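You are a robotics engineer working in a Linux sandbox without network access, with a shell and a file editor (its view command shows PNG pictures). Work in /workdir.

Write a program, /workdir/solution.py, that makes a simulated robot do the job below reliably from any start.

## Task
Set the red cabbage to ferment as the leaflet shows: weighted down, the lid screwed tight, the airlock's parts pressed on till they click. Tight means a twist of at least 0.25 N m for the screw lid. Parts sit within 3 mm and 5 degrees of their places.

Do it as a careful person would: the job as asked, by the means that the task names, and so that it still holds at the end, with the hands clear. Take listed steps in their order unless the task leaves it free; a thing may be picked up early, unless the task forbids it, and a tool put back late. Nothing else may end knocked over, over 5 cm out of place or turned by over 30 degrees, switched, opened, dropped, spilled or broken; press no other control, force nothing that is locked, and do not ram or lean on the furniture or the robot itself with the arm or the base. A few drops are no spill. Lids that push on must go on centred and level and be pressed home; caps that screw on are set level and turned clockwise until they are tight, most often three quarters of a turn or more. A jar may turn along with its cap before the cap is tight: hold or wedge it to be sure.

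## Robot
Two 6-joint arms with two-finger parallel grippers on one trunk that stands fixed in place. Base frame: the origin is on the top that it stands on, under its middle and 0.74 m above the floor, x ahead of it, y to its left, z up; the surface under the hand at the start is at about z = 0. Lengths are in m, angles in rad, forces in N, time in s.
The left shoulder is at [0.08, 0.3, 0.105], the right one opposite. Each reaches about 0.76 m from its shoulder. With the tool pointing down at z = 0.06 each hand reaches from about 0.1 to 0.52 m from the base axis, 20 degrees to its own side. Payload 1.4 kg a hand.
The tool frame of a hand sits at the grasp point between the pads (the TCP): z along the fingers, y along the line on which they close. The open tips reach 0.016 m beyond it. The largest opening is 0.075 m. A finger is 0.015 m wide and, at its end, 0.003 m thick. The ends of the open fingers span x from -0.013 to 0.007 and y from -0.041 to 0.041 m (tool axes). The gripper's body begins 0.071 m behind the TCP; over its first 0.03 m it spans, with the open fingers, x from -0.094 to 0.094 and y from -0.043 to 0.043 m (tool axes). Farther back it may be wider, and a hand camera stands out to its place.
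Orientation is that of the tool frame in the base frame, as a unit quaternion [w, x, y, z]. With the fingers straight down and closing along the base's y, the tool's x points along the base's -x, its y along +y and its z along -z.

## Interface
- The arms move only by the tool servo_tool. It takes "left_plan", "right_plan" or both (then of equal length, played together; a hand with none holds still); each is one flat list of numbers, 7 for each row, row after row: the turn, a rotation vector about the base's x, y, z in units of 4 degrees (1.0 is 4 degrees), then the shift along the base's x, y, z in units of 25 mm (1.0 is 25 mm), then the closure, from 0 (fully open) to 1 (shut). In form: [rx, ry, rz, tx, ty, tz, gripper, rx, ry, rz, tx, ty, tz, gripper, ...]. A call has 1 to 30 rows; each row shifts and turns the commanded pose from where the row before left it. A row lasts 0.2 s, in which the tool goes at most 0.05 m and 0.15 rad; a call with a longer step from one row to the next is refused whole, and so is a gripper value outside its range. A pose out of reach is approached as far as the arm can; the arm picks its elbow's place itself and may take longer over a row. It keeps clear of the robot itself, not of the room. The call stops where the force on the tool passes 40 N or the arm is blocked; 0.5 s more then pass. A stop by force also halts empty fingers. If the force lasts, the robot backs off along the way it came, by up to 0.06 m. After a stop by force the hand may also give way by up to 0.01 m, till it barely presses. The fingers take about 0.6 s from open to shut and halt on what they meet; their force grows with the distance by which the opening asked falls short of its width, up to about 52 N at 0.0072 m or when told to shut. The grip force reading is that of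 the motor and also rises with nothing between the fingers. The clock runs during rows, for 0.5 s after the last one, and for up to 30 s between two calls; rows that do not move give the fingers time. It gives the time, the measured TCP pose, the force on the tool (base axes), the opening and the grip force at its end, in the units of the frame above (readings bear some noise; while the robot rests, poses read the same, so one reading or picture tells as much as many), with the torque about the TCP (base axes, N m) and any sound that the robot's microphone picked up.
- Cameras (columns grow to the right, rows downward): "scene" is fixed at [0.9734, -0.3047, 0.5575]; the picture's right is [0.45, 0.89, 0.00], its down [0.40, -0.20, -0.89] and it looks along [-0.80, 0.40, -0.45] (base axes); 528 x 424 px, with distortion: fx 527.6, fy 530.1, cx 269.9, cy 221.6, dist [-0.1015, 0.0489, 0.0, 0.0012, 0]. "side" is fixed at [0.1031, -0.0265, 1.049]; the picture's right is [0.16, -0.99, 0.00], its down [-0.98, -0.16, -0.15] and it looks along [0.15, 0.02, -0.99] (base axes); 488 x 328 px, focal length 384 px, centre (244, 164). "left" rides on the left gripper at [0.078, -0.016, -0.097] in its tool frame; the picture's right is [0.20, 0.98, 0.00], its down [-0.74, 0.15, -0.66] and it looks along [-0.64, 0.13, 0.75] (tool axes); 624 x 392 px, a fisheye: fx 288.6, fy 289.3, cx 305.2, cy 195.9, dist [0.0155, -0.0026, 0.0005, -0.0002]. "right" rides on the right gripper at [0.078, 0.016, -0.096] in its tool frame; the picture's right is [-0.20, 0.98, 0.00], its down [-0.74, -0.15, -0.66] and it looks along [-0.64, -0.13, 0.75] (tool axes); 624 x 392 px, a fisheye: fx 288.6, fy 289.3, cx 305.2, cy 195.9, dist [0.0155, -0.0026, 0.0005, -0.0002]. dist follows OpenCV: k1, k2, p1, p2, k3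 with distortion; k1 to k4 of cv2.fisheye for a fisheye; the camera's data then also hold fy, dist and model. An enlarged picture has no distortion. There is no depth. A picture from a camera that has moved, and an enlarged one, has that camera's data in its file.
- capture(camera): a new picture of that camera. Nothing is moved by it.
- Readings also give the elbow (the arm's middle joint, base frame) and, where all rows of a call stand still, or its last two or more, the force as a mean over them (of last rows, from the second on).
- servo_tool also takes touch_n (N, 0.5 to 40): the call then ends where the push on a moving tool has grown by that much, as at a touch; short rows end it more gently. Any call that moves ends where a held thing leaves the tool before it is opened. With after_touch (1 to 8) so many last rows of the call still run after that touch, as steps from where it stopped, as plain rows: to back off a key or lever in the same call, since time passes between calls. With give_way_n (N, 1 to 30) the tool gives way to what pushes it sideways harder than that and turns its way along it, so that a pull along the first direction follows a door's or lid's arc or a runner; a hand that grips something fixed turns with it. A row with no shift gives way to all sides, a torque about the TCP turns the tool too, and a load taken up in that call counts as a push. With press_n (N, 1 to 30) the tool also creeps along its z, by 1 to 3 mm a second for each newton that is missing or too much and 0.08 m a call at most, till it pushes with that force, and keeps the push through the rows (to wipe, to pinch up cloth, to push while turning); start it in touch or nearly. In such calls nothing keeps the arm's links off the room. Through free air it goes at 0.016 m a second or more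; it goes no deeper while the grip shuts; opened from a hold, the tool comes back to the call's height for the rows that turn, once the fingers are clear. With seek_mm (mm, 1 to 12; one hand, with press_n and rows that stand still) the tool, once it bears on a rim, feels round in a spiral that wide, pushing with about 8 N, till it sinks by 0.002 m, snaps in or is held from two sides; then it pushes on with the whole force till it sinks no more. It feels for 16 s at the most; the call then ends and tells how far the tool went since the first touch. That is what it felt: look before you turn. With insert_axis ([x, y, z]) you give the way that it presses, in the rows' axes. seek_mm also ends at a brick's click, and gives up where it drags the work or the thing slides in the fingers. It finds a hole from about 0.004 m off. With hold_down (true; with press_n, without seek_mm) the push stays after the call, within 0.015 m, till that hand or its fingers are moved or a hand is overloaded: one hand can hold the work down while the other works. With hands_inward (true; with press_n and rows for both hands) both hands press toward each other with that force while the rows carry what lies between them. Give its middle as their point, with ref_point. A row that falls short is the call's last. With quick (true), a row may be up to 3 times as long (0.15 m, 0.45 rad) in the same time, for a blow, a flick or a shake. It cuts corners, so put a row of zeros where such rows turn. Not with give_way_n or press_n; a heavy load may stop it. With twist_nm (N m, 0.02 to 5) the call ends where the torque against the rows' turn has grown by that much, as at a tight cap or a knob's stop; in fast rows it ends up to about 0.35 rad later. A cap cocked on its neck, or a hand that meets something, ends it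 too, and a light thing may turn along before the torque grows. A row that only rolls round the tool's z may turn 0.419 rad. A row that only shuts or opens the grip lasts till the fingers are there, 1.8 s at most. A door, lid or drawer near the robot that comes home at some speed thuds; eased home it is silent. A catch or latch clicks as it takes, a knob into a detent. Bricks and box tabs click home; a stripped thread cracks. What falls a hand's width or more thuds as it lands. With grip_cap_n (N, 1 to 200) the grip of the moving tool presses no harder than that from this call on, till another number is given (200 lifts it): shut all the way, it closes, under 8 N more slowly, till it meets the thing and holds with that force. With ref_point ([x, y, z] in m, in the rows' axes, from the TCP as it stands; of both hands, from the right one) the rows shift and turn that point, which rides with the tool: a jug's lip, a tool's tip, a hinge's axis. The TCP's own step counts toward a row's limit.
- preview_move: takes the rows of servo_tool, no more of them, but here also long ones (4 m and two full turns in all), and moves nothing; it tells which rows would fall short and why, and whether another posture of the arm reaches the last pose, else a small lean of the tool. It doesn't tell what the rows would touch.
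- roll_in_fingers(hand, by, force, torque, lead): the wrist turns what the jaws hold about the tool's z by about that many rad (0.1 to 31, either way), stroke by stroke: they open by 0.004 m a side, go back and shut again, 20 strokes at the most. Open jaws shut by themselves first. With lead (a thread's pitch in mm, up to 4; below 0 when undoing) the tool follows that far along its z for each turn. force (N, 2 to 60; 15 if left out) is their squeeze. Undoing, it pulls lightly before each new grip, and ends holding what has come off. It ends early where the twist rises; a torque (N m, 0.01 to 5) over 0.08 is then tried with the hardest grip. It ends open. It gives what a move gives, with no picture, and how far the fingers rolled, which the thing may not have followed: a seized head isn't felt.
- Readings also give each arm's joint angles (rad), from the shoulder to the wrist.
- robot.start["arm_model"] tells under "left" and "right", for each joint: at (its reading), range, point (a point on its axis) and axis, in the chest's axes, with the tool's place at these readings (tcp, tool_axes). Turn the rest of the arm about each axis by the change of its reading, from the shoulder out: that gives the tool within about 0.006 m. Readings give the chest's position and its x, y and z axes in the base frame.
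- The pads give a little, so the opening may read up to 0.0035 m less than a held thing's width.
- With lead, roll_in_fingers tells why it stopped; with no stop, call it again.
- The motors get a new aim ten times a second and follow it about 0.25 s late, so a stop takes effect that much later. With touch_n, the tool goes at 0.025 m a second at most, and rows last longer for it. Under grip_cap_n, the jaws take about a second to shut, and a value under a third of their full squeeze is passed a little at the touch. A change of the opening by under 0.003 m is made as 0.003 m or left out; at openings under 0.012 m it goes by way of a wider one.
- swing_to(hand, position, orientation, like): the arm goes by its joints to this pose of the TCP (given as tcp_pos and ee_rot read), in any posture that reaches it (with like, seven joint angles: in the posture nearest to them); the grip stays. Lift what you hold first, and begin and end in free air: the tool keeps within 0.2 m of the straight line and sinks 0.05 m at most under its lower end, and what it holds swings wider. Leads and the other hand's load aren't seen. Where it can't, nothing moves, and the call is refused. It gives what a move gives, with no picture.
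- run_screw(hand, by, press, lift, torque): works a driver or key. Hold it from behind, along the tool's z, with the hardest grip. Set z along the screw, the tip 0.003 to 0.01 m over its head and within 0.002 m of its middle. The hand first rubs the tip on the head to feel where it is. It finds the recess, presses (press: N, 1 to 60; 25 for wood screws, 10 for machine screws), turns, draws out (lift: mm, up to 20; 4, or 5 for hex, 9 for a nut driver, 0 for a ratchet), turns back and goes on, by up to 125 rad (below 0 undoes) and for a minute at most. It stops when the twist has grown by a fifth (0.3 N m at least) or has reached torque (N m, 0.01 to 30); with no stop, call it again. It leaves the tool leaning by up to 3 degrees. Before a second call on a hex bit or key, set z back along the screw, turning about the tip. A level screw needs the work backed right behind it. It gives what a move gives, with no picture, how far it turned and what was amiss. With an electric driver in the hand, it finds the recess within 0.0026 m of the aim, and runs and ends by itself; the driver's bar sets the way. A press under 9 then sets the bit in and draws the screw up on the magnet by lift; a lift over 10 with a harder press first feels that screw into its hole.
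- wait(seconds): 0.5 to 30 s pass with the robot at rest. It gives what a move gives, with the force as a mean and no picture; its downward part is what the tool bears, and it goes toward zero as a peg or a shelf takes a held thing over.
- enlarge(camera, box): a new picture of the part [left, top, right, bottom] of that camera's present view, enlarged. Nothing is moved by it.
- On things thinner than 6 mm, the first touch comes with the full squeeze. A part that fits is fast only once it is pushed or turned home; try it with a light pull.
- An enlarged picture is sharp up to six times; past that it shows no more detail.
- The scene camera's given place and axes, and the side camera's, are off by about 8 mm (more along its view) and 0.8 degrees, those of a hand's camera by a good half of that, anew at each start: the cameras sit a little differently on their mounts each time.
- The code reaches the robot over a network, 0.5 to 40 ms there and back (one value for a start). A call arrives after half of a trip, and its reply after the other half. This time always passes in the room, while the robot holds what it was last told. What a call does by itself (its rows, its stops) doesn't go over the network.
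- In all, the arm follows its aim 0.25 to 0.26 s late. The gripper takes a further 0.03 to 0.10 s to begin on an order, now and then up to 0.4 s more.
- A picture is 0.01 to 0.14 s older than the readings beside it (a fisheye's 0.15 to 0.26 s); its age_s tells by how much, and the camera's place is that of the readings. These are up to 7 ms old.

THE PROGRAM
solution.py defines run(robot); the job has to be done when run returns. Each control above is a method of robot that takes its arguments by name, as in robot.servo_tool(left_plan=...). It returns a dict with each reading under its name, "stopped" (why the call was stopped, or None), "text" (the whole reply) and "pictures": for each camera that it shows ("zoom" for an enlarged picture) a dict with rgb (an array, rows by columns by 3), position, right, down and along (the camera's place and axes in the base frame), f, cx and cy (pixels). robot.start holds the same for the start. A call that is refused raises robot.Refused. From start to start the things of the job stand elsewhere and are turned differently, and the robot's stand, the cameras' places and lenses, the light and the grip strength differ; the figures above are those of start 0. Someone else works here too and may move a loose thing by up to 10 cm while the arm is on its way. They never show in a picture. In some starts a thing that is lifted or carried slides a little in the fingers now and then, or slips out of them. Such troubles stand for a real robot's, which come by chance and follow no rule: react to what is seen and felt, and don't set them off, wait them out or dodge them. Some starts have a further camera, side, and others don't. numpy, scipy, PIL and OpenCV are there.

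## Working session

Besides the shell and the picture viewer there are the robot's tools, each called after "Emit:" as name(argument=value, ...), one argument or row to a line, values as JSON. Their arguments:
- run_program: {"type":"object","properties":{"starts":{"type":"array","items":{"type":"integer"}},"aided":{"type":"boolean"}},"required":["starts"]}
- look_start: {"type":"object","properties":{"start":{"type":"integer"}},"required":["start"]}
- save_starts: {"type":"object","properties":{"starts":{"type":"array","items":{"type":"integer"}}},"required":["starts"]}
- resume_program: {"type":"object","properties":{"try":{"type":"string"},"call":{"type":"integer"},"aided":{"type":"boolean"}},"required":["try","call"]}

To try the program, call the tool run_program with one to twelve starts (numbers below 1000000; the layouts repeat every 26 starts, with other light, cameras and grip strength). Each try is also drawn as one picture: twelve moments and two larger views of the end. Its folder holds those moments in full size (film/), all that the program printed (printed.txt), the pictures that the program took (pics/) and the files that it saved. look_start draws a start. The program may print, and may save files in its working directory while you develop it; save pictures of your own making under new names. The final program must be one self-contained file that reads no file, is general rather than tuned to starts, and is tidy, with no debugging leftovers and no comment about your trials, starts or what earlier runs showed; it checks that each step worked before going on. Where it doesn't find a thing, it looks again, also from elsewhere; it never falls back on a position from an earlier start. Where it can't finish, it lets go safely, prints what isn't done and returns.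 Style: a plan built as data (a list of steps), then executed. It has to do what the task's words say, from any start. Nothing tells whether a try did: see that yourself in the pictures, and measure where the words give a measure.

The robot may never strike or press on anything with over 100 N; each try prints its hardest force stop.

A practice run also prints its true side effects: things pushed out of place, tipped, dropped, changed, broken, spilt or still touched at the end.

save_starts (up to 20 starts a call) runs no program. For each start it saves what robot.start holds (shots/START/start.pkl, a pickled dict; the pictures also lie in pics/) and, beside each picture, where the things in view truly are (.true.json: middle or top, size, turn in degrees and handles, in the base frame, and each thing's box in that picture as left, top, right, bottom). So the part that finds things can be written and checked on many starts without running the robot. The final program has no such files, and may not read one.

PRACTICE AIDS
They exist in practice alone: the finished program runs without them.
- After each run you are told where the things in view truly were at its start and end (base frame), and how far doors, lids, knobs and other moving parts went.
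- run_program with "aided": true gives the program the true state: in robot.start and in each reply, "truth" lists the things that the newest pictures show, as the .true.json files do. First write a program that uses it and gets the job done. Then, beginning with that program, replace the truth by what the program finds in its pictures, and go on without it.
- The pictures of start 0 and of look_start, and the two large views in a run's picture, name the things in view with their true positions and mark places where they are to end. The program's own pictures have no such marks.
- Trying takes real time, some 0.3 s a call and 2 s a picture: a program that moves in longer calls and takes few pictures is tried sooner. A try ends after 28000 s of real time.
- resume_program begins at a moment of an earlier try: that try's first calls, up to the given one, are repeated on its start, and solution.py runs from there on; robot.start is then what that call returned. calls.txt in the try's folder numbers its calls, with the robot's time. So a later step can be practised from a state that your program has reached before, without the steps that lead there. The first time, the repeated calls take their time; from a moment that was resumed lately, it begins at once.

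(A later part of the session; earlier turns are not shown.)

```bash
cd /workdir && ls && cat build.sh && wc -l src/*.py && cat dev/x.py
```

```text
an1.py
an2.py
build.sh
dev
kin.py
lg.sh
mont.py
pics
pv.py
runs
sb.sh
shots
sm.sh
solution.py
src
src_v1
src_v2
src_v3
src_v4
start0
tl.sh
tr.py
#!/bin/bash
# usage: build.sh [extra files]  (dev build);  build.sh final
cd /workdir
if [ "$1" = final ]; then cat src/*.py > solution.py; else cat src/*.py dev/tail.py "$@" > solution.py; fi
python3 -c "import ast;ast.parse(open('/workdir/solution.py').read())"
  201 src/a_head.py
  288 src/b_vision.py
  194 src/c_arm.py
  358 src/d_world.py
  176 src/e_pilot.py
  127 src/f_lookout.py
  385 src/g_job.py
 1729 total
DROPS=[('plate','weight 1','weight 2','gasket','lid','ring','cap'),('bung',),('cup','float')]
def experiment(job, spy):
    w=job.world; rng=np.random.default_rng(int(spy.start['pictures']['left']['rgb'].sum()))
    todo=set() if RESUME else {str(rng.choice(g)) for g in DROPS}; print('   T will drop',todo)
    offer=job.offer
    def dropping(part,base,step):
        if part.name not in todo: return offer(part,base,step)
        todo.discard(part.name); arm=part.holder
        route=job.pilot.route(arm,w.reading_for(arm,job.tool_for(part,base,step.mouth+22)),arm.opening)
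        rows=np.array(arm.rows([arm.links(q)[-1] for q in route[1:]],arm.reading,38*MM)); k=int(rng.integers(3,min(20,len(rows)-5)))
        rows=rows[:k+2]; arm.aim_opening(part.opening(2.5)); rows[k:,6]=arm.closure
        arm.note(spy.servo_tool(**arm.plan(rows))); print('   T drop',part.name,k,arm.reading.p*1e3); arm.aim_opening(0)
        raise Setback('dropped on purpose '+part.name)
    job.offer=dropping
    job.work([s for i,s in enumerate(PLAN) if not any(w.parts[t.part].fitted or w.parts[t.part].grasp for t in PLAN[i+1:])])
```

```bash
cd /workdir && cat src/a_head.py src/b_vision.py
```

```text
"""Assembles the fermenting jar in the leaflet's order.

Every part is a solid of revolution, so it is found by fitting its outline to the edges in a hand
camera's picture. The same fits feed one Kalman filter that also learns how far the arms and their
cameras lie from where they are read. One hand works while the other one watches from the side.
"""
import re
from dataclasses import dataclass
from itertools import product

import cv2
import numpy as np
from scipy.spatial import ConvexHull
from scipy.spatial.transform import Rotation

MM = 0.001
DEG = np.pi / 180
UP = np.array([0.0, 0.0, 1.0])
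BOARD_TOP = 12 * MM
BLOCK_TOP = 40 * MM
FULL_OPENING = 75 * MM
PADS = np.array([1.5, 0, 8.5]) * MM   # where the fingers hold a part, in the tool's frame


# ---------------------------------------------------------------- the parts and the plan

@dataclass(frozen=True)
class Kind:
    """A part's shape as (radius, height) polylines, and how it is held. Lengths are in mm."""
    solid: tuple
    glass: tuple = ()        # a further polyline, which hides nothing
    sheer: bool = False      # other parts show through it
    hue: tuple = ()          # range of its hue in degrees, if it has a strong colour
    veiled: bool = False     # it may be seen through glass, which takes its colour away
    plain: float = 1         # how well its outline shows
    rest: float = 0          # height of its foot over the board while it waits
    leans: tuple = (0,)      # degrees from upright at which it may come to lie after a fall
    grip_width: float = 0
    grip_height: float = 0   # of the pads over its foot
    grip_side: float = 0     # of the grasp from its axis
    grip_force: float = 20


KINDS = {
    "jar": Kind(
        solid=((0, 1.4), (52.2, 1.4), (52.2, 13.1), (46.8, 13.1), (46.8, 113), (0, 113)),
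        glass=((50, 13.1), (50, 159.4), (46, 159.4)), hue=(285, 350), veiled=True, plain=0.6),
    "plate": Kind(
        solid=((0, 0), (43, 0), (44.5, 1.4), (44.5, 4.6), (4.9, 4.6), (4.9, 39.7), (3, 42.7),
               (0, 42.7)),
        grip_width=10, grip_height=27, grip_force=30),
    "weight": Kind(
        solid=((5.9, 2), (7.9, 0), (23.9, 0), (25.9, 1.8), (25.9, 12.6), (23.9, 14.6), (7.9, 14.6),
               (5.9, 12.6), (5.9, 2)),
        grip_width=52, grip_height=9, grip_force=30),
    "gasket": Kind(
        solid=((40.4, 0), (43.3, 0), (45.5, 3), (45.5, 7.3), (49.5, 7.3), (49.5, 9.6), (40.4, 9.6),
               (40.4, 0)),
        hue=(185, 230), grip_width=9, grip_height=11.8, grip_side=45, grip_force=15),
    "lid": Kind(
        solid=((0, 0), (55.25, 0), (55.25, 18.5), (54.25, 19.6), (18.55, 19.6), (18.55, 42.7),
               (16.9, 43.8), (10.5, 43.8), (8.9, 42.2), (8.9, 20)),
        grip_width=36, grip_height=35, grip_force=45),
    "ring": Kind(
        solid=((19.9, 1.1), (21, 0), (27.9, 0), (27.9, 9.5), (19.9, 9.5), (19.9, 1.1)),
        hue=(75, 165), grip_width=56, grip_height=8, grip_force=15),
    "bung": Kind(
        solid=((0, 0), (7.3, 0), (8.4, 1.5), (8.4, 14), (13, 14), (13, 24.9), (12, 26), (6.5, 26),
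               (4.5, 23.9), (4.5, 14)),
        hue=(2, 22), rest=14, leans=(0, 35, 65, 90, 180),
        grip_width=26, grip_height=23, grip_force=30),
    "cup": Kind(
        solid=((0, 0), (3, 0), (4.4, 2), (4.4, 21.2), (17, 21.2), (17, 24.2), (17, 45), (17, 46.1),
               (17, 72.2), (16.1, 73), (14.7, 72.6), (14.7, 24.2), (5.5, 24.2), (5.5, 63.3),
               (4, 65.1), (0, 65.1)),
        sheer=True, rest=7, leans=(90, 120, 180), grip_width=34, grip_height=45, grip_force=25),
    "float": Kind(
        solid=((0, 27), (7.7, 27), (7.7, 0), (10.5, 0), (10.5, 27.3), (10.5, 29.7), (0, 31)),
        hue=(38, 65), veiled=True, leans=(0, 90), grip_width=21, grip_height=26, grip_force=12),
    "cap": Kind(
        solid=((0, 0), (20.4, 0), (20.4, 10.8), (19.5, 11.8), (0, 11.8)),
        hue=(-15, 12), grip_width=41, grip_height=9, grip_force=28),
}


@dataclass(frozen=True)
class Step:
    """One picture of the leaflet. Heights are those of the part's foot over the base's, in mm."""
    part: str
    base: str
    action: str
    mouth: float   # where the part first meets the base
    seat: float    # where it is home
    fall: float = 0   # how far it slides on by itself where the fingers cannot follow
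    ease: float = 6   # how far each finger opens to let go
    sweep: float = 0  # how far the hand may have to turn it with one grip, anticlockwise


PLAN = [
    Step("plate", "jar", "lay", mouth=160, seat=113.2),
    Step("weight 1", "plate", "lay", mouth=42.7, seat=4.8, fall=6, ease=3),
    Step("weight 2", "plate", "lay", mouth=42.7, seat=19.7, fall=1, ease=4),
    Step("gasket", "jar", "lay", mouth=160, seat=152.7, fall=2),
    Step("lid", "jar", "screw", mouth=162.3, seat=147.2, fall=5, sweep=-75 * DEG),
    Step("ring", "lid", "lay", mouth=43.8, seat=19.7),
    Step("bung", "lid", "press", mouth=43.8, seat=29.8, fall=3, sweep=56 * DEG),
    Step("cup", "bung", "press", mouth=26, seat=5, fall=3),
    Step("float", "cup", "lay", mouth=73, seat=37, fall=23),
    Step("cap", "cup", "press", mouth=73, seat=64, fall=3),
]


class Setback(Exception):
    """Something did not work; the step may be tried again."""


class Impasse(Exception):
    """Trying again would not help."""


# ---------------------------------------------------------------- geometry

def rot(vector):
    return cv2.Rodrigues(np.asarray(vector, float))[0]


def rotvec(matrix):
    return Rotation.from_matrix(matrix).as_rotvec()


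def unit(v):
    return v / (np.linalg.norm(v, axis=-1, keepdims=True) + 1e-12)


def angle_between(a, b):
    return float(np.arccos(np.clip(a @ b, -1, 1)))


def turn_onto(a, b):
    """The smallest rotation that takes the direction a to the direction b."""
    return rot(unit(np.cross(a, b)) * angle_between(a, b))


def attitude(heading, tilt):
    """Tool axes with the fingers raised from straight down by tilt, toward heading."""
    return rot([0, 0, heading]) @ rot([0, -tilt, 0]) @ np.diag([-1.0, 1.0, -1.0])


def spread(across, up, tilt=0.0, spin=0.0):
    """Covariance of a twist (shift, turn) from standard deviations."""
    return np.diag([across, across, up, tilt, tilt, spin]) ** 2


def transfer(lever, axes=np.eye(3)):
    """Takes a twist given in these axes to the base's axes and to a pivot that lies lever away."""
    matrix = np.kron(np.eye(2), axes)
    matrix[:3, 3:] = np.cross(axes.T, lever).T
    return matrix


class Pose:
    def __init__(self, p=(0, 0, 0), R=np.eye(3)):
        self.p, self.R = np.array(p, float), R

    def __matmul__(self, other):
        return Pose(self.p + self.R @ other.p, self.R @ other.R)

    def __add__(self, shift):
        return Pose(self.p + shift, self.R)

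    @property
    def axis(self):
        return self.R[:, 2]

    def inverse(self):
        return Pose(-self.p @ self.R, self.R.T)

    def outer(self, points):
        return self.p + np.asarray(points) @ self.R.T

    def inner(self, points):
        return (points - self.p) @ self.R

    def moved(self, twist, pivot=None):
        pivot = self.p if pivot is None else pivot
        turn = rot(twist[3:])
        return Pose(pivot + twist[:3] + turn @ (self.p - pivot), turn @ self.R)

    def twist_to(self, other):
        return np.r_[other.p - self.p, rotvec(other.R @ self.R.T)]

    def distance(self, other, lever):
        """How far off another pose is; a turn counts as the way that it makes at this lever."""
        return np.linalg.norm(self.twist_to(other) * np.repeat([1, lever], 3))


def camera_pose(picture):
    axes = np.c_[picture["right"], picture["down"], picture["along"]]
    return Pose(picture["position"], Rotation.from_matrix(axes).as_matrix())


# ---------------------------------------------------------------- shapes and pictures

class Revolved:
    """A solid of revolution about its z axis."""

    def __init__(self, kind):
        self.solid = np.array(kind.solid) * MM
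        self.lines = [np.array(line) * MM for line in (kind.solid, kind.glass) if line]
        self.corners = corners = np.unique(np.vstack(self.lines), axis=0)
        self.radius, self.height = corners.max(axis=0)
        self.size = max(self.radius, self.height / 2)
        wide, high = (corners > np.array([self.radius, self.height]) - 3.5 * MM).T
        self.shoulders = {(self.radius, corners[wide, 1].max()), (corners[high, 0].max(), self.height)}

    def middle(self, pose):
        return pose.outer(self.height / 2 * UP)

    def span(self, pose):
        """The heights of its lowest and its highest point."""
        heights = pose.p[2] + self.corners[:, 1] * pose.axis[2]
        dips = self.corners[:, 0] * np.hypot(*pose.axis[:2])
        return (heights - dips).min(), (heights + dips).max()

    def resting(self, axes, place):
        """Its pose with these axes, its middle over place and its lowest point at that height."""
        turned = Pose(R=axes)
        return turned + (place - np.r_[self.middle(turned)[:2], self.span(turned)[0]])

    def edges(self, eye, spacing):
        """Points and tangents on its rims and on its outline as seen from eye."""
        rows = []
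        bearing, away = np.arctan2(eye[1], eye[0]), np.hypot(eye[0], eye[1]) + 1e-9
        for line in self.lines:
            for r, z in np.unique(line[line[:, 0] > 0], axis=0):
                a = np.linspace(0, 2 * np.pi, int(np.clip(6.3 * r / spacing, 10, 400)), False)
                cos, sin = np.cos(a), np.sin(a)
                rows.append(np.c_[r * cos, r * sin, z + 0 * a, -sin, cos, 0 * a])
            for (r0, z0), (r1, z1) in zip(line, line[1:]):
                count = int(abs(z1 - z0) * away / np.linalg.norm(eye) / spacing)
                graze = (r0 + (r1 - r0) * (eye[2] - z0) / (z1 - z0)) / away if count else 1
                if abs(graze) < 1:
                    for a in bearing + np.arccos(graze) * np.array([-1, 1]):
                        out = np.array([np.cos(a), np.sin(a), 0])
                        rows.append(segment(r0 * out + z0 * UP, r1 * out + z1 * UP, count))
        return np.hsplit(np.vstack(rows), 2)

    def hides(self, points, eye):
        x, y, z = points.T
        dx, dy, dz = unit(eye - points).T
        hidden = np.zeros(len(points), bool)
        for (r0, z0), (r1, z1) in zip(self.solid, self.solid[1:]):
            if z0 == z1:
                t = (z0 - z) / (dz + 1e-12)
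                r = np.hypot(x + t * dx, y + t * dy)
                hidden |= (t > 0.6 * MM) & ((r - r0) * (r - r1) < 0)
                continue
            slope = (r1 - r0) / (z1 - z0)
            r, dr = r0 + slope * (z - z0), slope * dz
            a, b = dx * dx + dy * dy - dr * dr + 1e-12, x * dx + y * dy - r * dr
            square = b * b - a * (x * x + y * y - r * r)
            for t in (np.outer([-1, 1], np.sqrt(np.abs(square))) - b) / a:
                height = z + t * dz
                hidden |= (square > 0) & (t > 0.6 * MM) & ((height - z0) * (height - z1) < 0)
        return hidden


class Fingers:
    """The two fingers at some opening, in the tool's frame."""
    OUTLINE = MM * np.array([(6.8, 22.8, -59.5), (8.6, 20.9, -51), (8.2, 6.3, -15.2),
                             (7.8, 1.7, 12.1), (6.5, -0.5, 13), (-5, -0.9, 11.3),
                             (-43.8, 0.9, -33.5)])
    SECTIONS = [[(x, y, z) for x in (back, 9.5) for y in (-1, thick)]
                for back, thick, z in ((-5, 3, 14), (-30, 7.5, -15), (-70, 27, -60))]
    HULLS = [ConvexHull(MM * np.array(a + b)).equations for a, b in zip(SECTIONS, SECTIONS[1:])]
    height = 0.0

    def __init__(self, opening):
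        self.half = np.array([0, opening / 2, 0])

    def edges(self, eye, spacing):
        rows = []
        for side in (-1, 1):
            corners = (self.OUTLINE + self.half) * [1, side, 1]
            for a, b in zip(corners, corners[1:]):
                rows.append(segment(a, b, int(1.5 * np.linalg.norm(b - a) / spacing) + 2))
        return np.hsplit(np.vstack(rows), 2)

    def hides(self, points, eye):
        hidden = np.zeros(len(points), bool)
        for mirror in ([1, 1, 1], [1, -1, 1]):
            for planes in self.HULLS:
                outside = (points * mirror - self.half) @ planes[:, :3].T + planes[:, 3]
                rate = ((eye - points) * mirror) @ planes[:, :3].T + 1e-12
                enter = np.where(rate < 0, -outside / rate, 0).max(axis=1, initial=0)
                leave = np.where(rate > 0, -outside / rate, 1).min(axis=1, initial=1)
                hidden |= enter < leave
        return hidden


def segment(a, b, count):
    share = (np.arange(count)[:, None] + 0.5) / count
    return np.c_[a + share * (b - a), np.tile(unit(b - a), (count, 1))]


@dataclass
class Match:
    """How a shape has to move to lie on a picture's edges."""
    twist: np.ndarray
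    information: np.ndarray
    support: float = 0.0


class View:
    """An enlarged picture from a hand's camera. Poses are given in the camera's frame."""
    DIRECTIONS = 12
    FEWEST_POINTS = 25
    LENIENCE = 1.6   # the search goes this much farther than the doubt suggests

    def __init__(self, picture):
        self.f = picture["f"]
        self.centre = np.array([picture["cx"], picture["cy"]]) - 0.5
        self.image = cv2.GaussianBlur(np.asarray(picture["rgb"], np.float32), (0, 0), 0.8)
        self.size = np.array(self.image.shape[1::-1])
        self.maps = {}

    def project(self, points):
        return self.centre + self.f * points[..., :2] / np.maximum(points[..., 2:], MM)

    def shows(self, points):
        pixels = self.project(points)
        return ((pixels > 4) & (pixels < self.size - 5)).all(axis=-1)

    def motion(self, points, pivot):
        """Pixels that each point moves per unit of twist about pivot."""
        shift = np.zeros((len(points), 2, 3))
        shift[:, 0, 0] = shift[:, 1, 1] = 1
        shift[:, :, 2] = -points[:, :2] / points[:, 2:]
        shift *= self.f / points[:, 2, None, None]
        return np.concatenate([shift, np.cross((points - pivot)[:, None], shift)], axis=2)

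    def outline(self, shape, pose, screens=(), spacing=5):
        """Visible edge points of a shape, with their normals in the picture."""
        distance = np.linalg.norm(pose.outer(shape.height * UP))
        points, tangents = shape.edges(pose.inverse().p, spacing * distance / self.f)
        points, tangents = pose.outer(points), tangents @ pose.R.T
        keep = np.flatnonzero(self.shows(points))
        for screen, place in [(shape, pose), *screens][isinstance(shape, Fingers):]:
            keep = keep[~screen.hides(place.inner(points[keep]), place.inverse().p)]
        points = points[keep]
        along = unit(self.project(points + 1e-4 * tangents[keep]) - self.project(points))
        return points, along[:, ::-1] * [-1, 1]

    @staticmethod
    def strength(gradient, brightness):
        return gradient ** 2 / (gradient ** 2 + (0.02 * (brightness + 40)) ** 2)

    def edges_across(self, pixels, normals, reach):
        """Offsets and strengths of the edges met along each normal."""
        steps = np.arange(-reach - 2, reach + 3)
        lines = pixels[:, None] + steps[:, None] * normals[:, None]
        aside = normals[:, None, ::-1] * [1, -1]
        colour = np.mean([cv2.remap(self.image, np.float32(lines + k * aside), None,
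                                    cv2.INTER_LINEAR, borderMode=cv2.BORDER_REPLICATE)
                          for k in (-2, 0, 2)], axis=0)
        slope = np.linalg.norm(colour[:, 2:] - colour[:, :-2], axis=2) / 2
        before, here, after = slope[:, :-2], slope[:, 1:-1], slope[:, 2:]
        peak = (here > before) & (here >= after)
        fine = peak * 0.5 * (before - after) / np.minimum(before - 2 * here + after, -1e-6)
        return steps[2:-2] + fine, peak * self.strength(here, colour[:, 2:-2].mean(axis=2))

    def edge_maps(self, slack):
        """Edge strength for each direction, widened by slack pixels."""
        if not self.maps:
            gx, gy = (cv2.Sobel(self.image, -1, k, 1 - k) / 8 for k in (1, 0))
            cos, sin = (gx * gx - gy * gy).sum(axis=2), 2 * (gx * gy).sum(axis=2)
            slope, angle = np.sqrt(np.hypot(cos, sin)), np.arctan2(sin, cos) / 2
            y, x = np.indices(slope.shape, dtype=np.float32)
            edge = self.strength(slope, self.image.mean(axis=2))
            for k in (-1, 1):
                edge *= slope >= cv2.remap(slope, x + k * np.cos(angle), y + k * np.sin(angle), 1)
            self.maps[0] = [np.float32(edge * np.clip(6 * np.cos(2 * (angle - a)) - 4.5, 0, 1))
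                            for a in np.linspace(0, np.pi, self.DIRECTIONS, False, dtype="f")]
        if slack not in self.maps:
            box = np.ones((2 * slack + 1,) * 2, np.uint8)
            wide = np.array([cv2.blur(cv2.dilate(m, box), (2 * slack - 1,) * 2)
                             for m in self.maps[0]])
            self.maps[slack] = wide - 0.5 * np.roll(wide, self.DIRECTIONS // 2, axis=0)
        return self.maps[slack]

    def rough_support(self, pixels, normals, slack):
        """Edge strength near each of several placings of one outline."""
        angle = np.arctan2(normals[:, 1], normals[:, 0])
        direction = np.round(angle * self.DIRECTIONS / np.pi).astype(int) % self.DIRECTIONS
        x, y = (np.clip(pixels[..., k] + 0.5, 0, self.size[k] - 1).astype(int) for k in (0, 1))
        return self.edge_maps(slack)[direction, y, x].mean(axis=-1)

    def match(self, shape, pose, covariance, screens=()):
        """The likeliest twist about the shape's origin, given the twist's covariance."""
        points, normals = self.outline(shape, pose, screens)
        if len(points) < self.FEWEST_POINTS:
            return Match(np.zeros(6), np.zeros((6, 6)))
        some = slice(None, None, len(points) // 200 + 1)
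        root, prior = np.linalg.cholesky(covariance), np.linalg.inv(covariance)
        lenient = prior / self.LENIENCE ** 2
        seeds = self.seeds(points[some], normals[some], pose.p, self.LENIENCE * root)
        best = max((self.refine(shape, pose, lenient, screens, seed) for seed in seeds),
                   key=lambda m: m.support - 0.004 * m.twist @ lenient @ m.twist)
        twist = np.linalg.solve(best.information + prior, (best.information + lenient) @ best.twist)
        return Match(twist, best.information, best.support)

    def seeds(self, points, normals, pivot, root, slack=4):
        """A few distinct twists that roughly fit, from a random search that narrows down."""
        pixels = np.float32(self.project(points))
        motion = self.motion(points, pivot) @ root
        across = np.einsum("ni,nij->nj", normals, motion)
        power, modes = np.linalg.eigh(across.T @ across / len(points))
        scale = np.sqrt(np.maximum(power, 1e-9))
        motion = np.float32(motion @ modes).reshape(-1, 6)

        def score(z):
            placings = pixels + (np.float32(z) @ motion.T).reshape(*z.shape[:-1], -1, 2)
            return self.rough_support(placings, normals, slack) - 0.003 * (z * z).sum(axis=-1)

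        random = np.random.default_rng(0)
        z = random.normal(size=(int(np.clip(8 * power[-1], 300, 9000)), 6))
        z *= np.where(scale > 0.4 * scale[-1], 1.3, 0.8)
        scores = score(z)
        for keep, stride in ((80, 1.2), (50, 0.8), (40, 0.5), (30, 0.3)):
            jitter = random.normal(size=(keep, 30, 6)) * np.minimum(stride * slack / scale, 0.7)
            jitter[:, 0] = 0
            brood = z[np.argsort(-scores)[:keep], None] + jitter
            scores = score(brood)
            z, scores = brood[np.arange(keep), scores.argmax(axis=1)], scores.max(axis=1)
        chosen = [np.zeros(6)]
        for candidate in z[np.argsort(-scores)]:
            if all(np.linalg.norm((candidate - c) * scale) > 0.6 * slack for c in chosen):
                chosen.append(candidate)
        return [root @ modes @ c for c in chosen[:5]]

    def refine(self, shape, pose, prior, screens, twist):
        for width in (3, 2, 1.2, 0.8):
            moved = pose.moved(twist)
            points, normals = self.outline(shape, moved, screens)
            if len(points) < self.FEWEST_POINTS:
                return Match(twist, np.zeros((6, 6)))
            offsets, strengths = self.edges_across(self.project(points), normals, int(3 * width + 2))
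            rows = np.einsum("ni,nij->nj", normals, self.motion(points, moved.p))
            change = np.zeros(6)
            for _ in range(8):
                miss = offsets - (rows @ change)[:, None]
                pull = strengths * np.exp(-0.5 * (miss / width) ** 2)
                total = pull.sum(axis=1)
                aim = (pull * offsets).sum(axis=1) / (total + 1e-9)
                weight = 0.3 * total / (total + 0.25) / width ** 2
                information = rows.T @ (rows * weight[:, None])
                change = np.linalg.solve(information + prior,
                                         rows.T @ (weight * aim) - prior @ twist)
            twist = twist + change
        return Match(twist, information, self.support(shape, pose.moved(twist), screens))

    def support(self, shape, pose, screens):
        """The share of the outline that has an edge under it, beyond what chance would give."""
        points, normals = self.outline(shape, pose, screens)
        if len(points) < self.FEWEST_POINTS:
            return 0.0
        pixels = self.project(points)
        outward = np.sign(((pixels - pixels.mean(axis=0)) * normals).sum(axis=1, keepdims=True))
        offsets, strengths = self.edges_across(pixels, normals * outward, 20)

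        def share(aside):
            return (strengths * np.exp(-0.5 * ((offsets - aside) / 1.2) ** 2)).max(axis=1).mean()

        chance = np.median([share(aside) for aside in range(6, 20, 2)])
        return (share(0) - chance) / (1 - chance)

    def has_hue(self, points, hue):
        x, y = np.moveaxis(np.clip(self.project(points), 0, self.size - 1).astype(int), -1, 0)
        hsv = cv2.cvtColor(self.image[y, x].reshape(-1, 1, 3) / 255, cv2.COLOR_RGB2HSV)[:, 0]
        fits = ((hsv[:, 0] - hue[0]) % 360 < hue[1] - hue[0]) & (hsv[:, 1] > 0.2)
        return fits.reshape(x.shape)

    def borders_on(self, points, normals, hue):
        """Whether about this hue shows along a fair share of an outline."""
        aside = 0.7 * MM * np.c_[normals, np.zeros(len(normals))]
        sides = self.has_hue(np.array([points + aside, points - aside]), np.add(hue, (-4, 4)))
        return sides.any(axis=0).mean() > 0.2
```

```bash
cd /workdir && cat src/c_arm.py src/d_world.py
```

```text
# ---------------------------------------------------------------- an arm as its motors tell it

class Arm:
    JOINTS = [0, 1, 3, 4, 5, 6]
    LIMIT_MARGIN = 0.05
    ROWS_PER_CALL = 30
    STIFFNESS = np.array([350, 350, 350, 13, 13, 10])   # N m per rad
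    GIVE = 0.35 * MM   # per N, of the links and the pads
    FINGER = MM * np.array([(5, 1, 10, 3), (-3, 1, 9, 3), (4, 2, -2, 4), (-12, 2, -2, 4),
                            (4, 3, -15, 5), (-22, 3, -15, 5)]
                           + [(x, 7, -32, 8) for x in (2, -17, -35)]
                           + [(x, 12, -55, 14) for x in (-2, -28, -54, -80)])
    HAND = MM * np.array([(x, y, -78, 20) for x in (-15, -45, -75) for y in (-30, 30)]
                         + [(-44, 0, -110, 35), (-44, 0, -160, 40)])

    def __init__(self, robot, name):
        self.robot, self.name = robot, name
        model, chest = robot.start["arm_model"][name], np.array(robot.start["chest position"])
        self.home = np.array(model["at"])[self.JOINTS]
        self.low, self.high = np.array(model["range"])[self.JOINTS].T
        self.low[2] = 0.3   # the elbow stays bent
        self.points = np.array(model["point"])[self.JOINTS] + chest
        self.axes = unit(np.array(model["axis"])[self.JOINTS])
        tool_axes = Rotation.from_matrix(np.array(model["tool_axes"]).T).as_matrix()
        self.tool = Pose(chest + model["tcp"], tool_axes)
        self.foot = self.points[0] * [1, 1, 0]
        self.side = np.sign(self.foot[1])
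        self.closure = 0.0
        self.heard = ""
        self.note(robot.start)
        self.lens = robot.start["pictures"][name]
        self.mount = self.reading.inverse() @ camera_pose(self.lens)

    def note(self, reply):
        turn = Rotation.from_quat(np.roll(reply[self.name + "_ee_rot"], -1))
        self.reading = Pose(reply[self.name + "_tcp_pos"], turn.as_matrix())
        self.joints = np.array(reply[self.name + "_joint angles"])[self.JOINTS]
        self.opening = reply[self.name + "_width"]
        self.force = np.linalg.norm(reply[self.name + "_wrist_force"])
        self.heard += str(reply.get("heard", ""))

    def has_heard_click(self):
        return "snap" in self.heard or "click" in self.heard

    def heading(self, point):
        return np.arctan2(point[1] - self.foot[1], point[0] - self.foot[0])

    def links(self, joints):
        """The frame at each joint, then the tool's."""
        frames, carried = [], Pose()
        for point, axis, change in zip(self.points, self.axes, joints - self.home):
            frames.append(Pose(carried.outer(point), carried.R))
            turn = rot(axis * change)
            carried = carried @ Pose(point - turn @ point, turn)
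        return frames + [carried @ self.tool]

    def jacobian(self, links):
        axes = np.array([link.R @ axis for link, axis in zip(links, self.axes)])
        levers = links[-1].p - np.array([link.p for link in links[:-1]])
        return np.c_[np.cross(axes, levers), axes].T

    def solve(self, pose):
        """Joint angles for a pose, and how far they stay from their limits (below 0: no reach)."""
        joints = self.home.copy()
        joints[0] = self.heading(pose.p) * self.axes[0, 2]
        for _ in range(25):
            links = self.links(joints)
            miss, J = links[-1].twist_to(pose), self.jacobian(links)
            if np.abs(miss).max() < 1e-5:
                room = np.minimum(joints - self.low, self.high - joints)
                return joints, room.min() - self.LIMIT_MARGIN
            change = np.linalg.solve(J.T @ J + 1e-6 * np.eye(6), J.T @ miss)
            joints = joints + change * min(1, 0.5 / np.abs(change).max())
        return joints, -1.0

    def within_limits(self, joints):
        return np.clip(joints, self.low + self.LIMIT_MARGIN, self.high - self.LIMIT_MARGIN)

    def ascent(self, joints, height):
        """Postures that raise the tool straight up, as far as the joints allow."""
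        postures = [joints]
        while len(postures) < 20:
            links = self.links(postures[-1])
            rise = min(height - links[-1].p[2], 8 * MM * min(len(postures), 3))
            if rise < 2 * MM:
                break
            J = self.jacobian(links) * np.repeat([1, 0.1], 3)[:, None]
            J[:, 2] *= postures[-1][2] > 0.65   # a nearly straight elbow is left as it is
            for _ in range(2):
                wish = postures[-1] + np.linalg.solve(J.T @ J + 2e-5 * np.eye(6), J[2] * rise)
                J = J * (wish == self.within_limits(wish))
            postures.append(self.within_limits(wish))
        return postures

    def error_modes(self, joints):
        """The tool's twist for one standard deviation of each way in which an arm is off."""
        links = self.links(joints)
        J, tool = self.jacobian(links), links[-1]
        masses = [(1, 1.4, (links[1].p + links[2].p) / 2), (2, 1.0, (links[2].p + links[3].p) / 2),
                  (3, 0.45, links[4].p), (5, 1.0, tool.outer([-0.044, 0, -0.11]))]
        load = [sum(9.8 * mass * np.cross(UP, place - links[j].p) @ J[3:, j]
                    for last, mass, place in masses if last >= j) for j in range(6)]
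        modes = [J * [0.015, 0.015, 0.015, 0.04, 0.04, 0.04],
                 J * load * [0, 0.002, 0.002, 0.008, 0.015, 0.01]]
        for link, shift in zip(links, (3, 1, 1, 1, 1, 1, 6)):
            modes.append(transfer(tool.p - link.p, link.R) * ([shift * MM] * 3 + [0.003] * 3))
        return np.hstack(modes)

    def spheres(self, tool, opening):
        """The fingers, and the rest of the hand, as spheres (x, y, z, radius)."""
        finger = self.FINGER + [0, opening / 2, 0, 0]
        camera = self.mount.outer([0, 0, -14 * MM])
        stalk = [(*(camera + [-0.04, 0, -0.008]), 0.014), (*camera, 0.019),
                 (*(self.mount.p - 0.023 * UP), 0.025)]
        groups = [np.vstack([finger, finger * [1, -1, 1, 1]]), np.vstack([self.HAND, stalk])]
        return [np.c_[tool.outer(group[:, :3]), group[:, 3]] for group in groups]

    def bearing_down(self, pose, force):
        """What to ask of the soft joints so that the tool, held at pose, pushes straight down."""
        joints = self.solve(pose + -force * self.GIVE * UP)[0]
        J = transfer(pose.R @ PADS) @ self.jacobian(self.links(joints))
        return self.links(self.within_limits(joints - force * J[2] / self.STIFFNESS))[-1]

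    def rows(self, poses, start, pace):
        """Rows that lead through poses (as the motors read them), none longer than pace."""
        rows = []
        for last, pose in zip([start, *poses], poses):
            shift, turn = np.split(last.twist_to(pose), 2)
            count = int(max(np.linalg.norm(shift), 0.3 * np.linalg.norm(turn)) / pace) + 1
            rows += [[*turn / (4 * DEG * count), *shift / (25 * MM * count), self.closure]] * count
        return rows

    def plan(self, rows):
        return {self.name + "_plan": np.ravel(rows).astype(float).tolist()}

    def reaches(self, postures):
        """Whether the robot itself, which keeps clear of its own body, would take these postures."""
        approach = np.linspace(self.joints, postures[0], 4)[1:-1]
        path = [*approach, *postures[::len(postures) // 28 + 1]]
        rows = self.rows([self.links(joints)[-1] for joints in path], self.reading, np.inf)
        text = self.robot.preview_move(**self.plan(rows))["text"]
        last_short = re.search(r"fall short: row (?:\d+, )*(\d+)", text)
        return not last_short or int(last_short[1]) <= len(approach)

    def play(self, poses, rest=0, pace=38 * MM, start=None, **options):
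        """Runs through poses. Start is the pose last asked for, where that is not the present one."""
        rows = self.rows(poses, start or self.reading, pace) + [[0] * 6 + [self.closure]] * rest
        for first in range(0, len(rows), self.ROWS_PER_CALL):
            plan = self.plan(rows[first:first + self.ROWS_PER_CALL])
            reply = self.robot.servo_tool(**plan, **options)
            self.note(reply)
            if "twist_nm" in options and "torque" in (reply["stopped"] or ""):
                break
            if reply["stopped"]:
                raise Setback(reply["stopped"])
        return reply

    def nudge(self, shift, lever):
        """Shifts a point of the tool a little; without the wrist, which sticks, where that works."""
        J = self.jacobian(self.links(self.joints))[:, :3]
        twist = J @ np.linalg.solve((transfer(lever) @ J)[:3], shift)
        slight = np.linalg.norm(twist[3:]) < 1.5 * DEG
        self.play([self.reading.moved(twist) if slight else self.reading + shift])

    def aim_opening(self, opening):
        """The fingers go there along with the next move."""
        self.closure = float(np.clip(1 - opening / FULL_OPENING, 0, 1))

    def open(self, opening):
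        self.aim_opening(opening)
        self.play([], rest=1)

    def grip(self, force):
        self.aim_opening(0)
        self.play([], rest=2, grip_cap_n=force)

    def photograph(self, rays):
        """An enlarged picture of the directions given in the camera's frame."""
        lens = self.lens
        aside = np.hypot(rays[:, :1], rays[:, 1:2]) + 1e-9
        off_axis = np.arctan2(aside, rays[:, 2:])
        if lens.get("model") != "fisheye":
            off_axis = np.tan(np.minimum(off_axis, 1.3))
        pixels = [lens["cx"], lens["cy"]] + lens["f"] * off_axis * rays[:, :2] / aside
        size = np.array(lens["rgb"].shape[1::-1])
        low, high = np.clip([pixels.min(axis=0), pixels.max(axis=0)], 0, size)
        half = np.clip((high - low) / 2, 50, 175)
        middle = np.clip((low + high) / 2, half, size - half)
        box = [int(v) for v in np.r_[middle - half, middle + half]]
        picture = self.robot.enlarge(camera=self.name, box=box)["pictures"]["zoom"]
        self.reading = camera_pose(picture) @ self.mount.inverse()
        return View(picture)


# ---------------------------------------------------------------- where things truly are

class Part:
    def __init__(self, name):
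        self.name = name
        self.kind = KINDS[name.split()[0]]
        self.shape = Revolved(self.kind)
        self.pose = None      # in the holder's tool frame while held; None until found
        self.holder = None
        self.grasp = None
        self.fallen = False   # it may lie anyhow, also off the board
        self.mirages = []     # places where it only seemed to lie
        self.misses = 0       # searches that did not find it
        self.tried = []       # the tool's axes in earlier attempts to take it
        self.fitted = name == "jar"   # it belongs to the assembly

    def postures(self):
        """The ways in which it may rest, over the origin."""
        if self.kind.rest or not self.fallen:
            yield Pose((BOARD_TOP + self.kind.rest * MM) * UP)
        if not self.fallen:
            return
        floors = [BOARD_TOP / 2] + [BLOCK_TOP - 6 * MM] * bool(self.kind.rest)
        for floor, lean in product(floors, np.radians(self.kind.leans)):
            count = int(2 * np.pi * np.sin(lean) * self.shape.size / (8 * MM)) + 1
            for turn in np.linspace(0, 2 * np.pi, count, False):
                yield self.shape.resting(rot(turn * UP) @ rot([0, lean, 0]), floor * UP)

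    def opening(self, gap=9):
        return min((self.kind.grip_width + 2 * gap) * MM, FULL_OPENING)

    def fills(self, opening):
        """Whether fingers that have shut to this opening hold it. Rubber gives in the grip."""
        return 0.6 * self.kind.grip_width < opening / MM < self.kind.grip_width + 5


class World:
    """A Kalman filter over the arms' errors, the cameras' mounts and the parts' poses."""
    PLAY = spread(1.2 * MM, 1.2 * MM, 0.3 * DEG, 0.3 * DEG)   # what no model of an arm tells
    SLIDE = np.diag([1.5 * MM, 0.5 * MM, 1.5 * MM, 1.5 * DEG, 3 * DEG, 1.5 * DEG]) ** 2
    PUSH = spread(2.5 * MM, 0.2 * MM)
    DROP = spread(MM, 2 * MM, 1.5 * DEG)
    LEAST_SUPPORT = 0.33
    CLEAR_SUPPORT = 0.42
    SIGHT = 0.48   # farther off, the parts are too small to be told apart

    def __init__(self, arms):
        self.arms = arms
        self.parts = {name: Part(name) for name in ["jar"] + [step.part for step in PLAN]}
        blocks = {name: np.zeros(6) for name in self.parts}
        for arm in arms:
            blocks[arm.name, "errors"] = np.ones(arm.error_modes(arm.joints).shape[1])
            blocks[arm.name, "mount"] = np.diag(spread(4.5 * MM, 5 * MM, 0.4 * DEG, 0.4 * DEG))
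            blocks[arm.name, "play"] = np.diag(self.PLAY)
        ends = np.cumsum([len(block) for block in blocks.values()])
        self.at = {key: slice(end - len(blocks[key]), end) for key, end in zip(blocks, ends)}
        self.covariance = np.diag(np.concatenate(list(blocks.values())))
        self.state = np.zeros(ends[-1])
        self.last_joints = {arm.name: arm.joints for arm in arms}
        self.sockets = {}        # places of the block, known from the parts that stood in it
        self.cleared = []        # places on the board that parts have been taken from
        self.strays = []         # places that parts have rolled to
        self.middle = None       # where the jar first stood
        self.stack = {}          # the assembly's poses on the jar while the jar is missing

    def partner(self, arm):
        return next(other for other in self.arms if other is not arm)

    def error(self, arm, joints):
        modelled = arm.error_modes(joints) @ self.state[self.at[arm.name, "errors"]]
        return modelled + self.memory(arm, joints) * self.state[self.at[arm.name, "play"]]

    def memory(self, arm, joints):
        """How much of the play that was last seen still holds in another posture."""
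        return np.exp(-np.linalg.norm(joints - self.last_joints[arm.name]) / 0.8)

    def tool(self, arm):
        return arm.reading.moved(self.error(arm, arm.joints))

    def camera(self, arm):
        return self.tool(arm) @ arm.mount.moved(self.state[self.at[arm.name, "mount"]], np.zeros(3))

    def reading_for(self, arm, tool):
        """What the motors have to read for the tool to be truly there."""
        reading = tool
        for _ in range(2):
            reading = tool.moved(-self.error(arm, arm.solve(reading)[0]))
        return reading

    def pose(self, part):
        return self.tool(part.holder) @ part.pose if part.holder else part.pose

    def load(self, arm):
        return next((part for part in self.known() if part.holder is arm), None)

    def known(self):
        return [part for part in self.parts.values() if part.pose is not None]

    def missing(self):
        return [part for part in self.parts.values() if part.pose is None and part not in self.stack]

    def assembly(self):
        return [part for part in self.known() if part.fitted]

    def top_near(self, part):
        """The height of the highest thing at or right beside a part."""
        return max(each.shape.span(each.pose)[1] for each in self.known()
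                   if np.linalg.norm((each.pose.p - part.pose.p)[:2]) < 70 * MM)

    def put(self, part, pose, covariance, holder=None, base=None):
        """Starts a part's estimate anew; on a base it shares that base's uncertainty."""
        part.pose, part.holder = pose, holder
        part.fitted = base is not None or part.name == "jar"
        part.fallen &= holder is None
        own, P = self.at[part.name], self.covariance
        P[own] = P[self.at[base.name]] if base else 0
        P[:, own] = P[:, self.at[base.name]] if base else 0
        P[own, own] += covariance

    def forget(self, part):
        """A part is no longer where it was. The assembly goes missing as a whole."""
        jar = self.parts["jar"]
        lost = self.assembly() if part.fitted else [part]
        self.stack.update({p: p.pose + -jar.pose.p for p in lost if p.fitted and p is not jar})
        for each in lost:
            each.pose = each.holder = None

    def lose(self, part):
        """A part has fallen, and may lie anywhere."""
        part.fitted, part.fallen = False, True
        self.forget(part)

    def disbelieve(self, part):
        """A part may only have seemed to lie where it was found."""
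        part.mirages.append(part.shape.middle(part.pose))
        self.forget(part)

    def welcome(self, part):
        """Takes in a part that was just found, with all that its place tells."""
        if part.fallen:
            self.strays = [part.shape.middle(part.pose)]
        elif part.kind.rest:
            self.sockets[part] = part.pose.p
        if part.name == "jar":
            while self.stack:
                rider, pose = self.stack.popitem()
                self.put(rider, pose + part.pose.p, spread(0.5 * MM, 0.5 * MM), base=part)
            self.middle = self.middle or part.pose

    def loosen(self, parts, covariance):
        """The parts may have moved together."""
        for a in parts:
            for b in parts:
                self.covariance[self.at[a.name], self.at[b.name]] += covariance

    def unsettle(self, part, scale=1.0):
        """The part may have slid in the fingers, or been pushed where it stands."""
        if part.holder:
            lever = transfer(part.pose.p - PADS)
            self.loosen([part], scale ** 2 * lever @ self.SLIDE @ lever.T)
        else:
            self.loosen(self.assembly() if part.fitted else [part], scale ** 2 * self.PUSH)

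    def strain(self, arm):
        """The arm bears on something, and bends in a way that its motors do not read."""
        play = self.at[arm.name, "play"]
        self.covariance[play, play] += 3 * self.PLAY

    def photograph(self, arm, points):
        for each in self.arms:
            kept, play = 0.9 * self.memory(each, each.joints), self.at[each.name, "play"]
            self.state[play] *= kept
            self.covariance[play] *= kept
            self.covariance[:, play] *= kept
            self.covariance[play, play] += (1 - kept ** 2) * self.PLAY
            self.last_joints[each.name] = each.joints
        return arm.photograph(self.camera(arm).inner(points))

    def tool_rows(self, arm, pivot):
        rows = np.zeros((6, len(self.state)))
        lever = transfer(pivot - arm.reading.p)
        rows[:, self.at[arm.name, "errors"]] = lever @ arm.error_modes(arm.joints)
        rows[:, self.at[arm.name, "play"]] = lever
        return rows

    def screens(self, arm, but):
        """All that may hide a part from the arm's camera, in that camera's frame."""
        things = [(part.shape, self.pose(part)) for part in self.known()
                  if part is not but and not part.kind.sheer]
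        things += [(Fingers(each.opening), self.tool(each)) for each in self.arms]
        back = self.camera(arm).inverse()
        return [(shape, back @ pose) for shape, pose in things if back.outer(pose.p)[2] > 0]

    def compare(self, arm, view, part):
        """Fits a part in a view. Gives the match and what ties it to the filter's state."""
        pose, camera, tool = self.pose(part), self.camera(arm), self.tool(arm)
        rows = -self.tool_rows(arm, pose.p)
        rows[:, self.at[arm.name, "mount"]] = -transfer(pose.p - tool.p, tool.R)
        rows[:, self.at[part.name]] = np.eye(6)
        if part.holder:
            rows += self.tool_rows(part.holder, pose.p)
            rows[:, self.at[part.name]] = transfer(np.zeros(3), self.tool(part.holder).R)
        rows = transfer(np.zeros(3), camera.R.T) @ rows
        seen = camera.inverse() @ pose
        bias = spread(0.2 * MM, 0.2 * MM, *[0.2 * MM / part.shape.size + 0.1 * DEG] * 2)
        bias[:3, :3] += np.outer(seen.p, seen.p) * (0.15 * MM / part.shape.radius) ** 2
        from_middle = transfer(-seen.axis * part.shape.height / 2)
        doubt = rows @ self.covariance @ rows.T + from_middle @ bias @ from_middle.T
        screens = self.screens(arm, part)
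        match = view.match(part.shape, seen, doubt, screens)
        if match.support and part.kind.hue and not part.kind.veiled:
            outline = view.outline(part.shape, seen.moved(match.twist), screens)
            match.support *= view.borders_on(*outline, part.kind.hue)
        return match, rows, doubt

    def absorb(self, match, rows, doubt):
        link = self.covariance @ rows.T
        self.state += link @ np.linalg.solve(doubt, match.twist)
        gain = match.information @ np.linalg.inv(np.eye(6) + doubt @ match.information)
        self.covariance -= link @ ((gain + gain.T) / 2) @ link.T
        for part in self.parts.values():
            if part.pose is not None:
                part.pose = part.pose.moved(self.state[self.at[part.name]])
            self.state[self.at[part.name]] = 0

    def observe(self, arm, view, part, least=LEAST_SUPPORT):
        match, rows, doubt = self.compare(arm, view, part)
        surprise = match.twist @ np.linalg.solve(doubt, match.twist)
        if match.support < least * part.kind.plain or surprise > 20:
            return False
        self.absorb(match, rows, doubt)
        return True

    def in_plain_view(self, arm, view, part):
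        seen = self.camera(arm).inverse() @ self.pose(part)
        low = 0 if part.fallen else part.shape.height / 2
        points = surround(seen, part.shape.radius, low, part.shape.height)
        visible = view.shows(points) & (np.linalg.norm(points, axis=1) < self.SIGHT)
        for screen, place in self.screens(arm, part):
            visible &= ~screen.hides(place.inner(points), place.inverse().p)
        return visible.mean() > 0.55

    def observe_fingers(self, arm, view):
        """Learns how the camera sits on its mount from where it sees its own fingers."""
        seen = self.camera(arm).inverse() @ self.tool(arm)
        rows = np.zeros((6, len(self.state)))
        rows[:, self.at[arm.name, "mount"]] = -transfer(np.zeros(3), seen.R)
        doubt = rows @ self.covariance @ rows.T + spread(0.2 * MM, 0.3 * MM, 0.2 * DEG, 0.2 * DEG)
        match = view.match(Fingers(arm.opening), seen, doubt)
        if match.support > 0.55:
            self.absorb(match, rows, doubt)
            return True
        return False

    def placings(self, arm, view, part, posture):
        """Places in the view where the part may rest in this posture, each with a rough score."""
        tile, pitch = 40 * MM, 2.5 * MM
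        back, shape = self.camera(arm).inverse(), part.shape
        fingers = [(Fingers(arm.opening), back @ self.tool(arm))]
        ticks = np.arange(-tile / 2, tile / 2, pitch)
        shifts = np.array([(x, y, 0) for x in ticks for y in ticks])
        moves, inside = (shifts @ back.R.T)[:, None], interior(shape)
        for x, y in product(np.arange(0.06, 0.62, tile), np.arange(-0.44, 0.45, tile)):
            pose = posture + [x, y, 0]
            seen = back @ pose
            if not view.shows(shape.middle(seen)) or np.linalg.norm(shape.middle(seen)) > self.SIGHT:
                continue
            fit = self.is_free(part, shape.middle(pose) + shifts)
            if part.fallen and shape.span(pose)[0] > BOARD_TOP:
                fit &= self.is_at_block(shape.middle(pose) + shifts)
            if part.kind.hue:
                fit &= view.has_hue(seen.outer(inside) + moves, part.kind.hue).mean(axis=1) > 0.4
            if not fit.any():
                continue
            points, normals = view.outline(shape, seen, fingers)
            if len(points) >= view.FEWEST_POINTS:
                scores = view.rough_support(view.project(points + moves[fit]), normals, 2)
                yield scores.max(), pose + shifts[fit][scores.argmax()]

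    def is_free(self, part, places):
        """Whether the part may lie in these places. Beyond the board is the leaflet's drawing."""
        free = places[:, 0] < (self.middle.p[0] + 0.16 + 0.07 * part.misses if self.middle else 1)
        for mirage in part.mirages:
            free &= np.linalg.norm((places - mirage)[:, :2], axis=1) > 15 * MM
        for other in self.known():
            if other is not part and not other.holder:
                apart = sum if other.fitted else min if part.fallen else max
                gap = np.linalg.norm((places - other.pose.p)[:, :2], axis=1)
                free &= gap > 0.8 * apart((other.shape.radius, part.shape.radius))
        return free

    def is_at_block(self, places):
        return np.any([np.linalg.norm((places - socket)[..., :2], axis=-1) < 40 * MM
                       for socket in self.sockets.values()], axis=0)

    def suppose(self, part, pose, doubt):
        """Puts a missing part somewhere on trial."""
        covariance = spread(doubt, 0.4 * MM)
        if part.fallen:
            lever = transfer(pose.p - part.shape.middle(pose))
            covariance = lever @ spread(7 * MM, 7 * MM, 10 * DEG, 10 * DEG) @ lever.T
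        self.put(part, pose, covariance)

    def oddness(self, part):
        """Grows as a part's pose departs from those in which it could come to rest."""
        lean, bottom = angle_between(part.pose.axis, UP) / DEG, part.shape.span(part.pose)[0]
        floor = BLOCK_TOP if self.is_at_block(part.shape.middle(part.pose)) else BOARD_TOP
        afloat = max(0, -bottom - 4 * MM, bottom - floor - 4 * MM)
        return 0.008 * min(abs(lean - each) for each in (0, *part.kind.leans)) + 0.01 * afloat / MM

    def check_ends(self, arm, view, part):
        """A part may look much the same either way round: keeps the way that fits better."""
        pose, support = part.pose, self.compare(arm, view, part)[0].support
        part.pose = pose @ Pose(part.shape.height * UP, rot([np.pi, 0, 0]))
        if self.compare(arm, view, part)[0].support < support + 0.02:
            part.pose = pose

    def sift(self, arm, view, part, poses):
        """Fits a missing part near each of these poses. Gives the good fits, the best first."""
        fits = []
        for pose in poses:
            self.suppose(part, pose, 3 * MM)
            if not self.in_plain_view(arm, view, part):
                continue
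            match, rows, doubt = self.compare(arm, view, part)
            change = self.covariance @ rows.T @ np.linalg.solve(doubt, match.twist)
            part.pose = pose.moved(change[self.at[part.name]])
            score = match.support - self.oddness(part)
            if (score > 0.4 * part.kind.plain and self.in_plain_view(arm, view, part)
                    and self.is_free(part, part.shape.middle(part.pose)[None])):
                fits.append((score, part.pose))
        part.pose = None
        return best_first(fits)

    def discover(self, arm, view, part):
        """Looks for a part all over a view. Gives the poses that it may have, the best first."""
        rough = best_first(placing for posture in part.postures()
                           for placing in self.placings(arm, view, part, posture))
        return self.sift(arm, view, part, rough[:14 if part.fallen else 3])


def best_first(scored):
    return [thing for _, thing in sorted(scored, key=lambda item: -item[0])]


def interior(shape):
    """Points that lie well inside a shape's solid."""
    ring = (shape.solid[:, 0].min() + shape.solid[:, 0].max()) / 2
    return np.array([(ring * np.cos(a), ring * np.sin(a), share * shape.solid[:, 1].max())
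                     for a in np.arange(8) * np.pi / 4 for share in (0.7, 0.9)])


def surround(pose, radius, low, high):
    """Points around a stretch of a pose's z axis."""
    return pose.outer([(radius * np.cos(a), radius * np.sin(a), z)
                       for a in np.arange(12) * np.pi / 6 for z in (low, high)])
```

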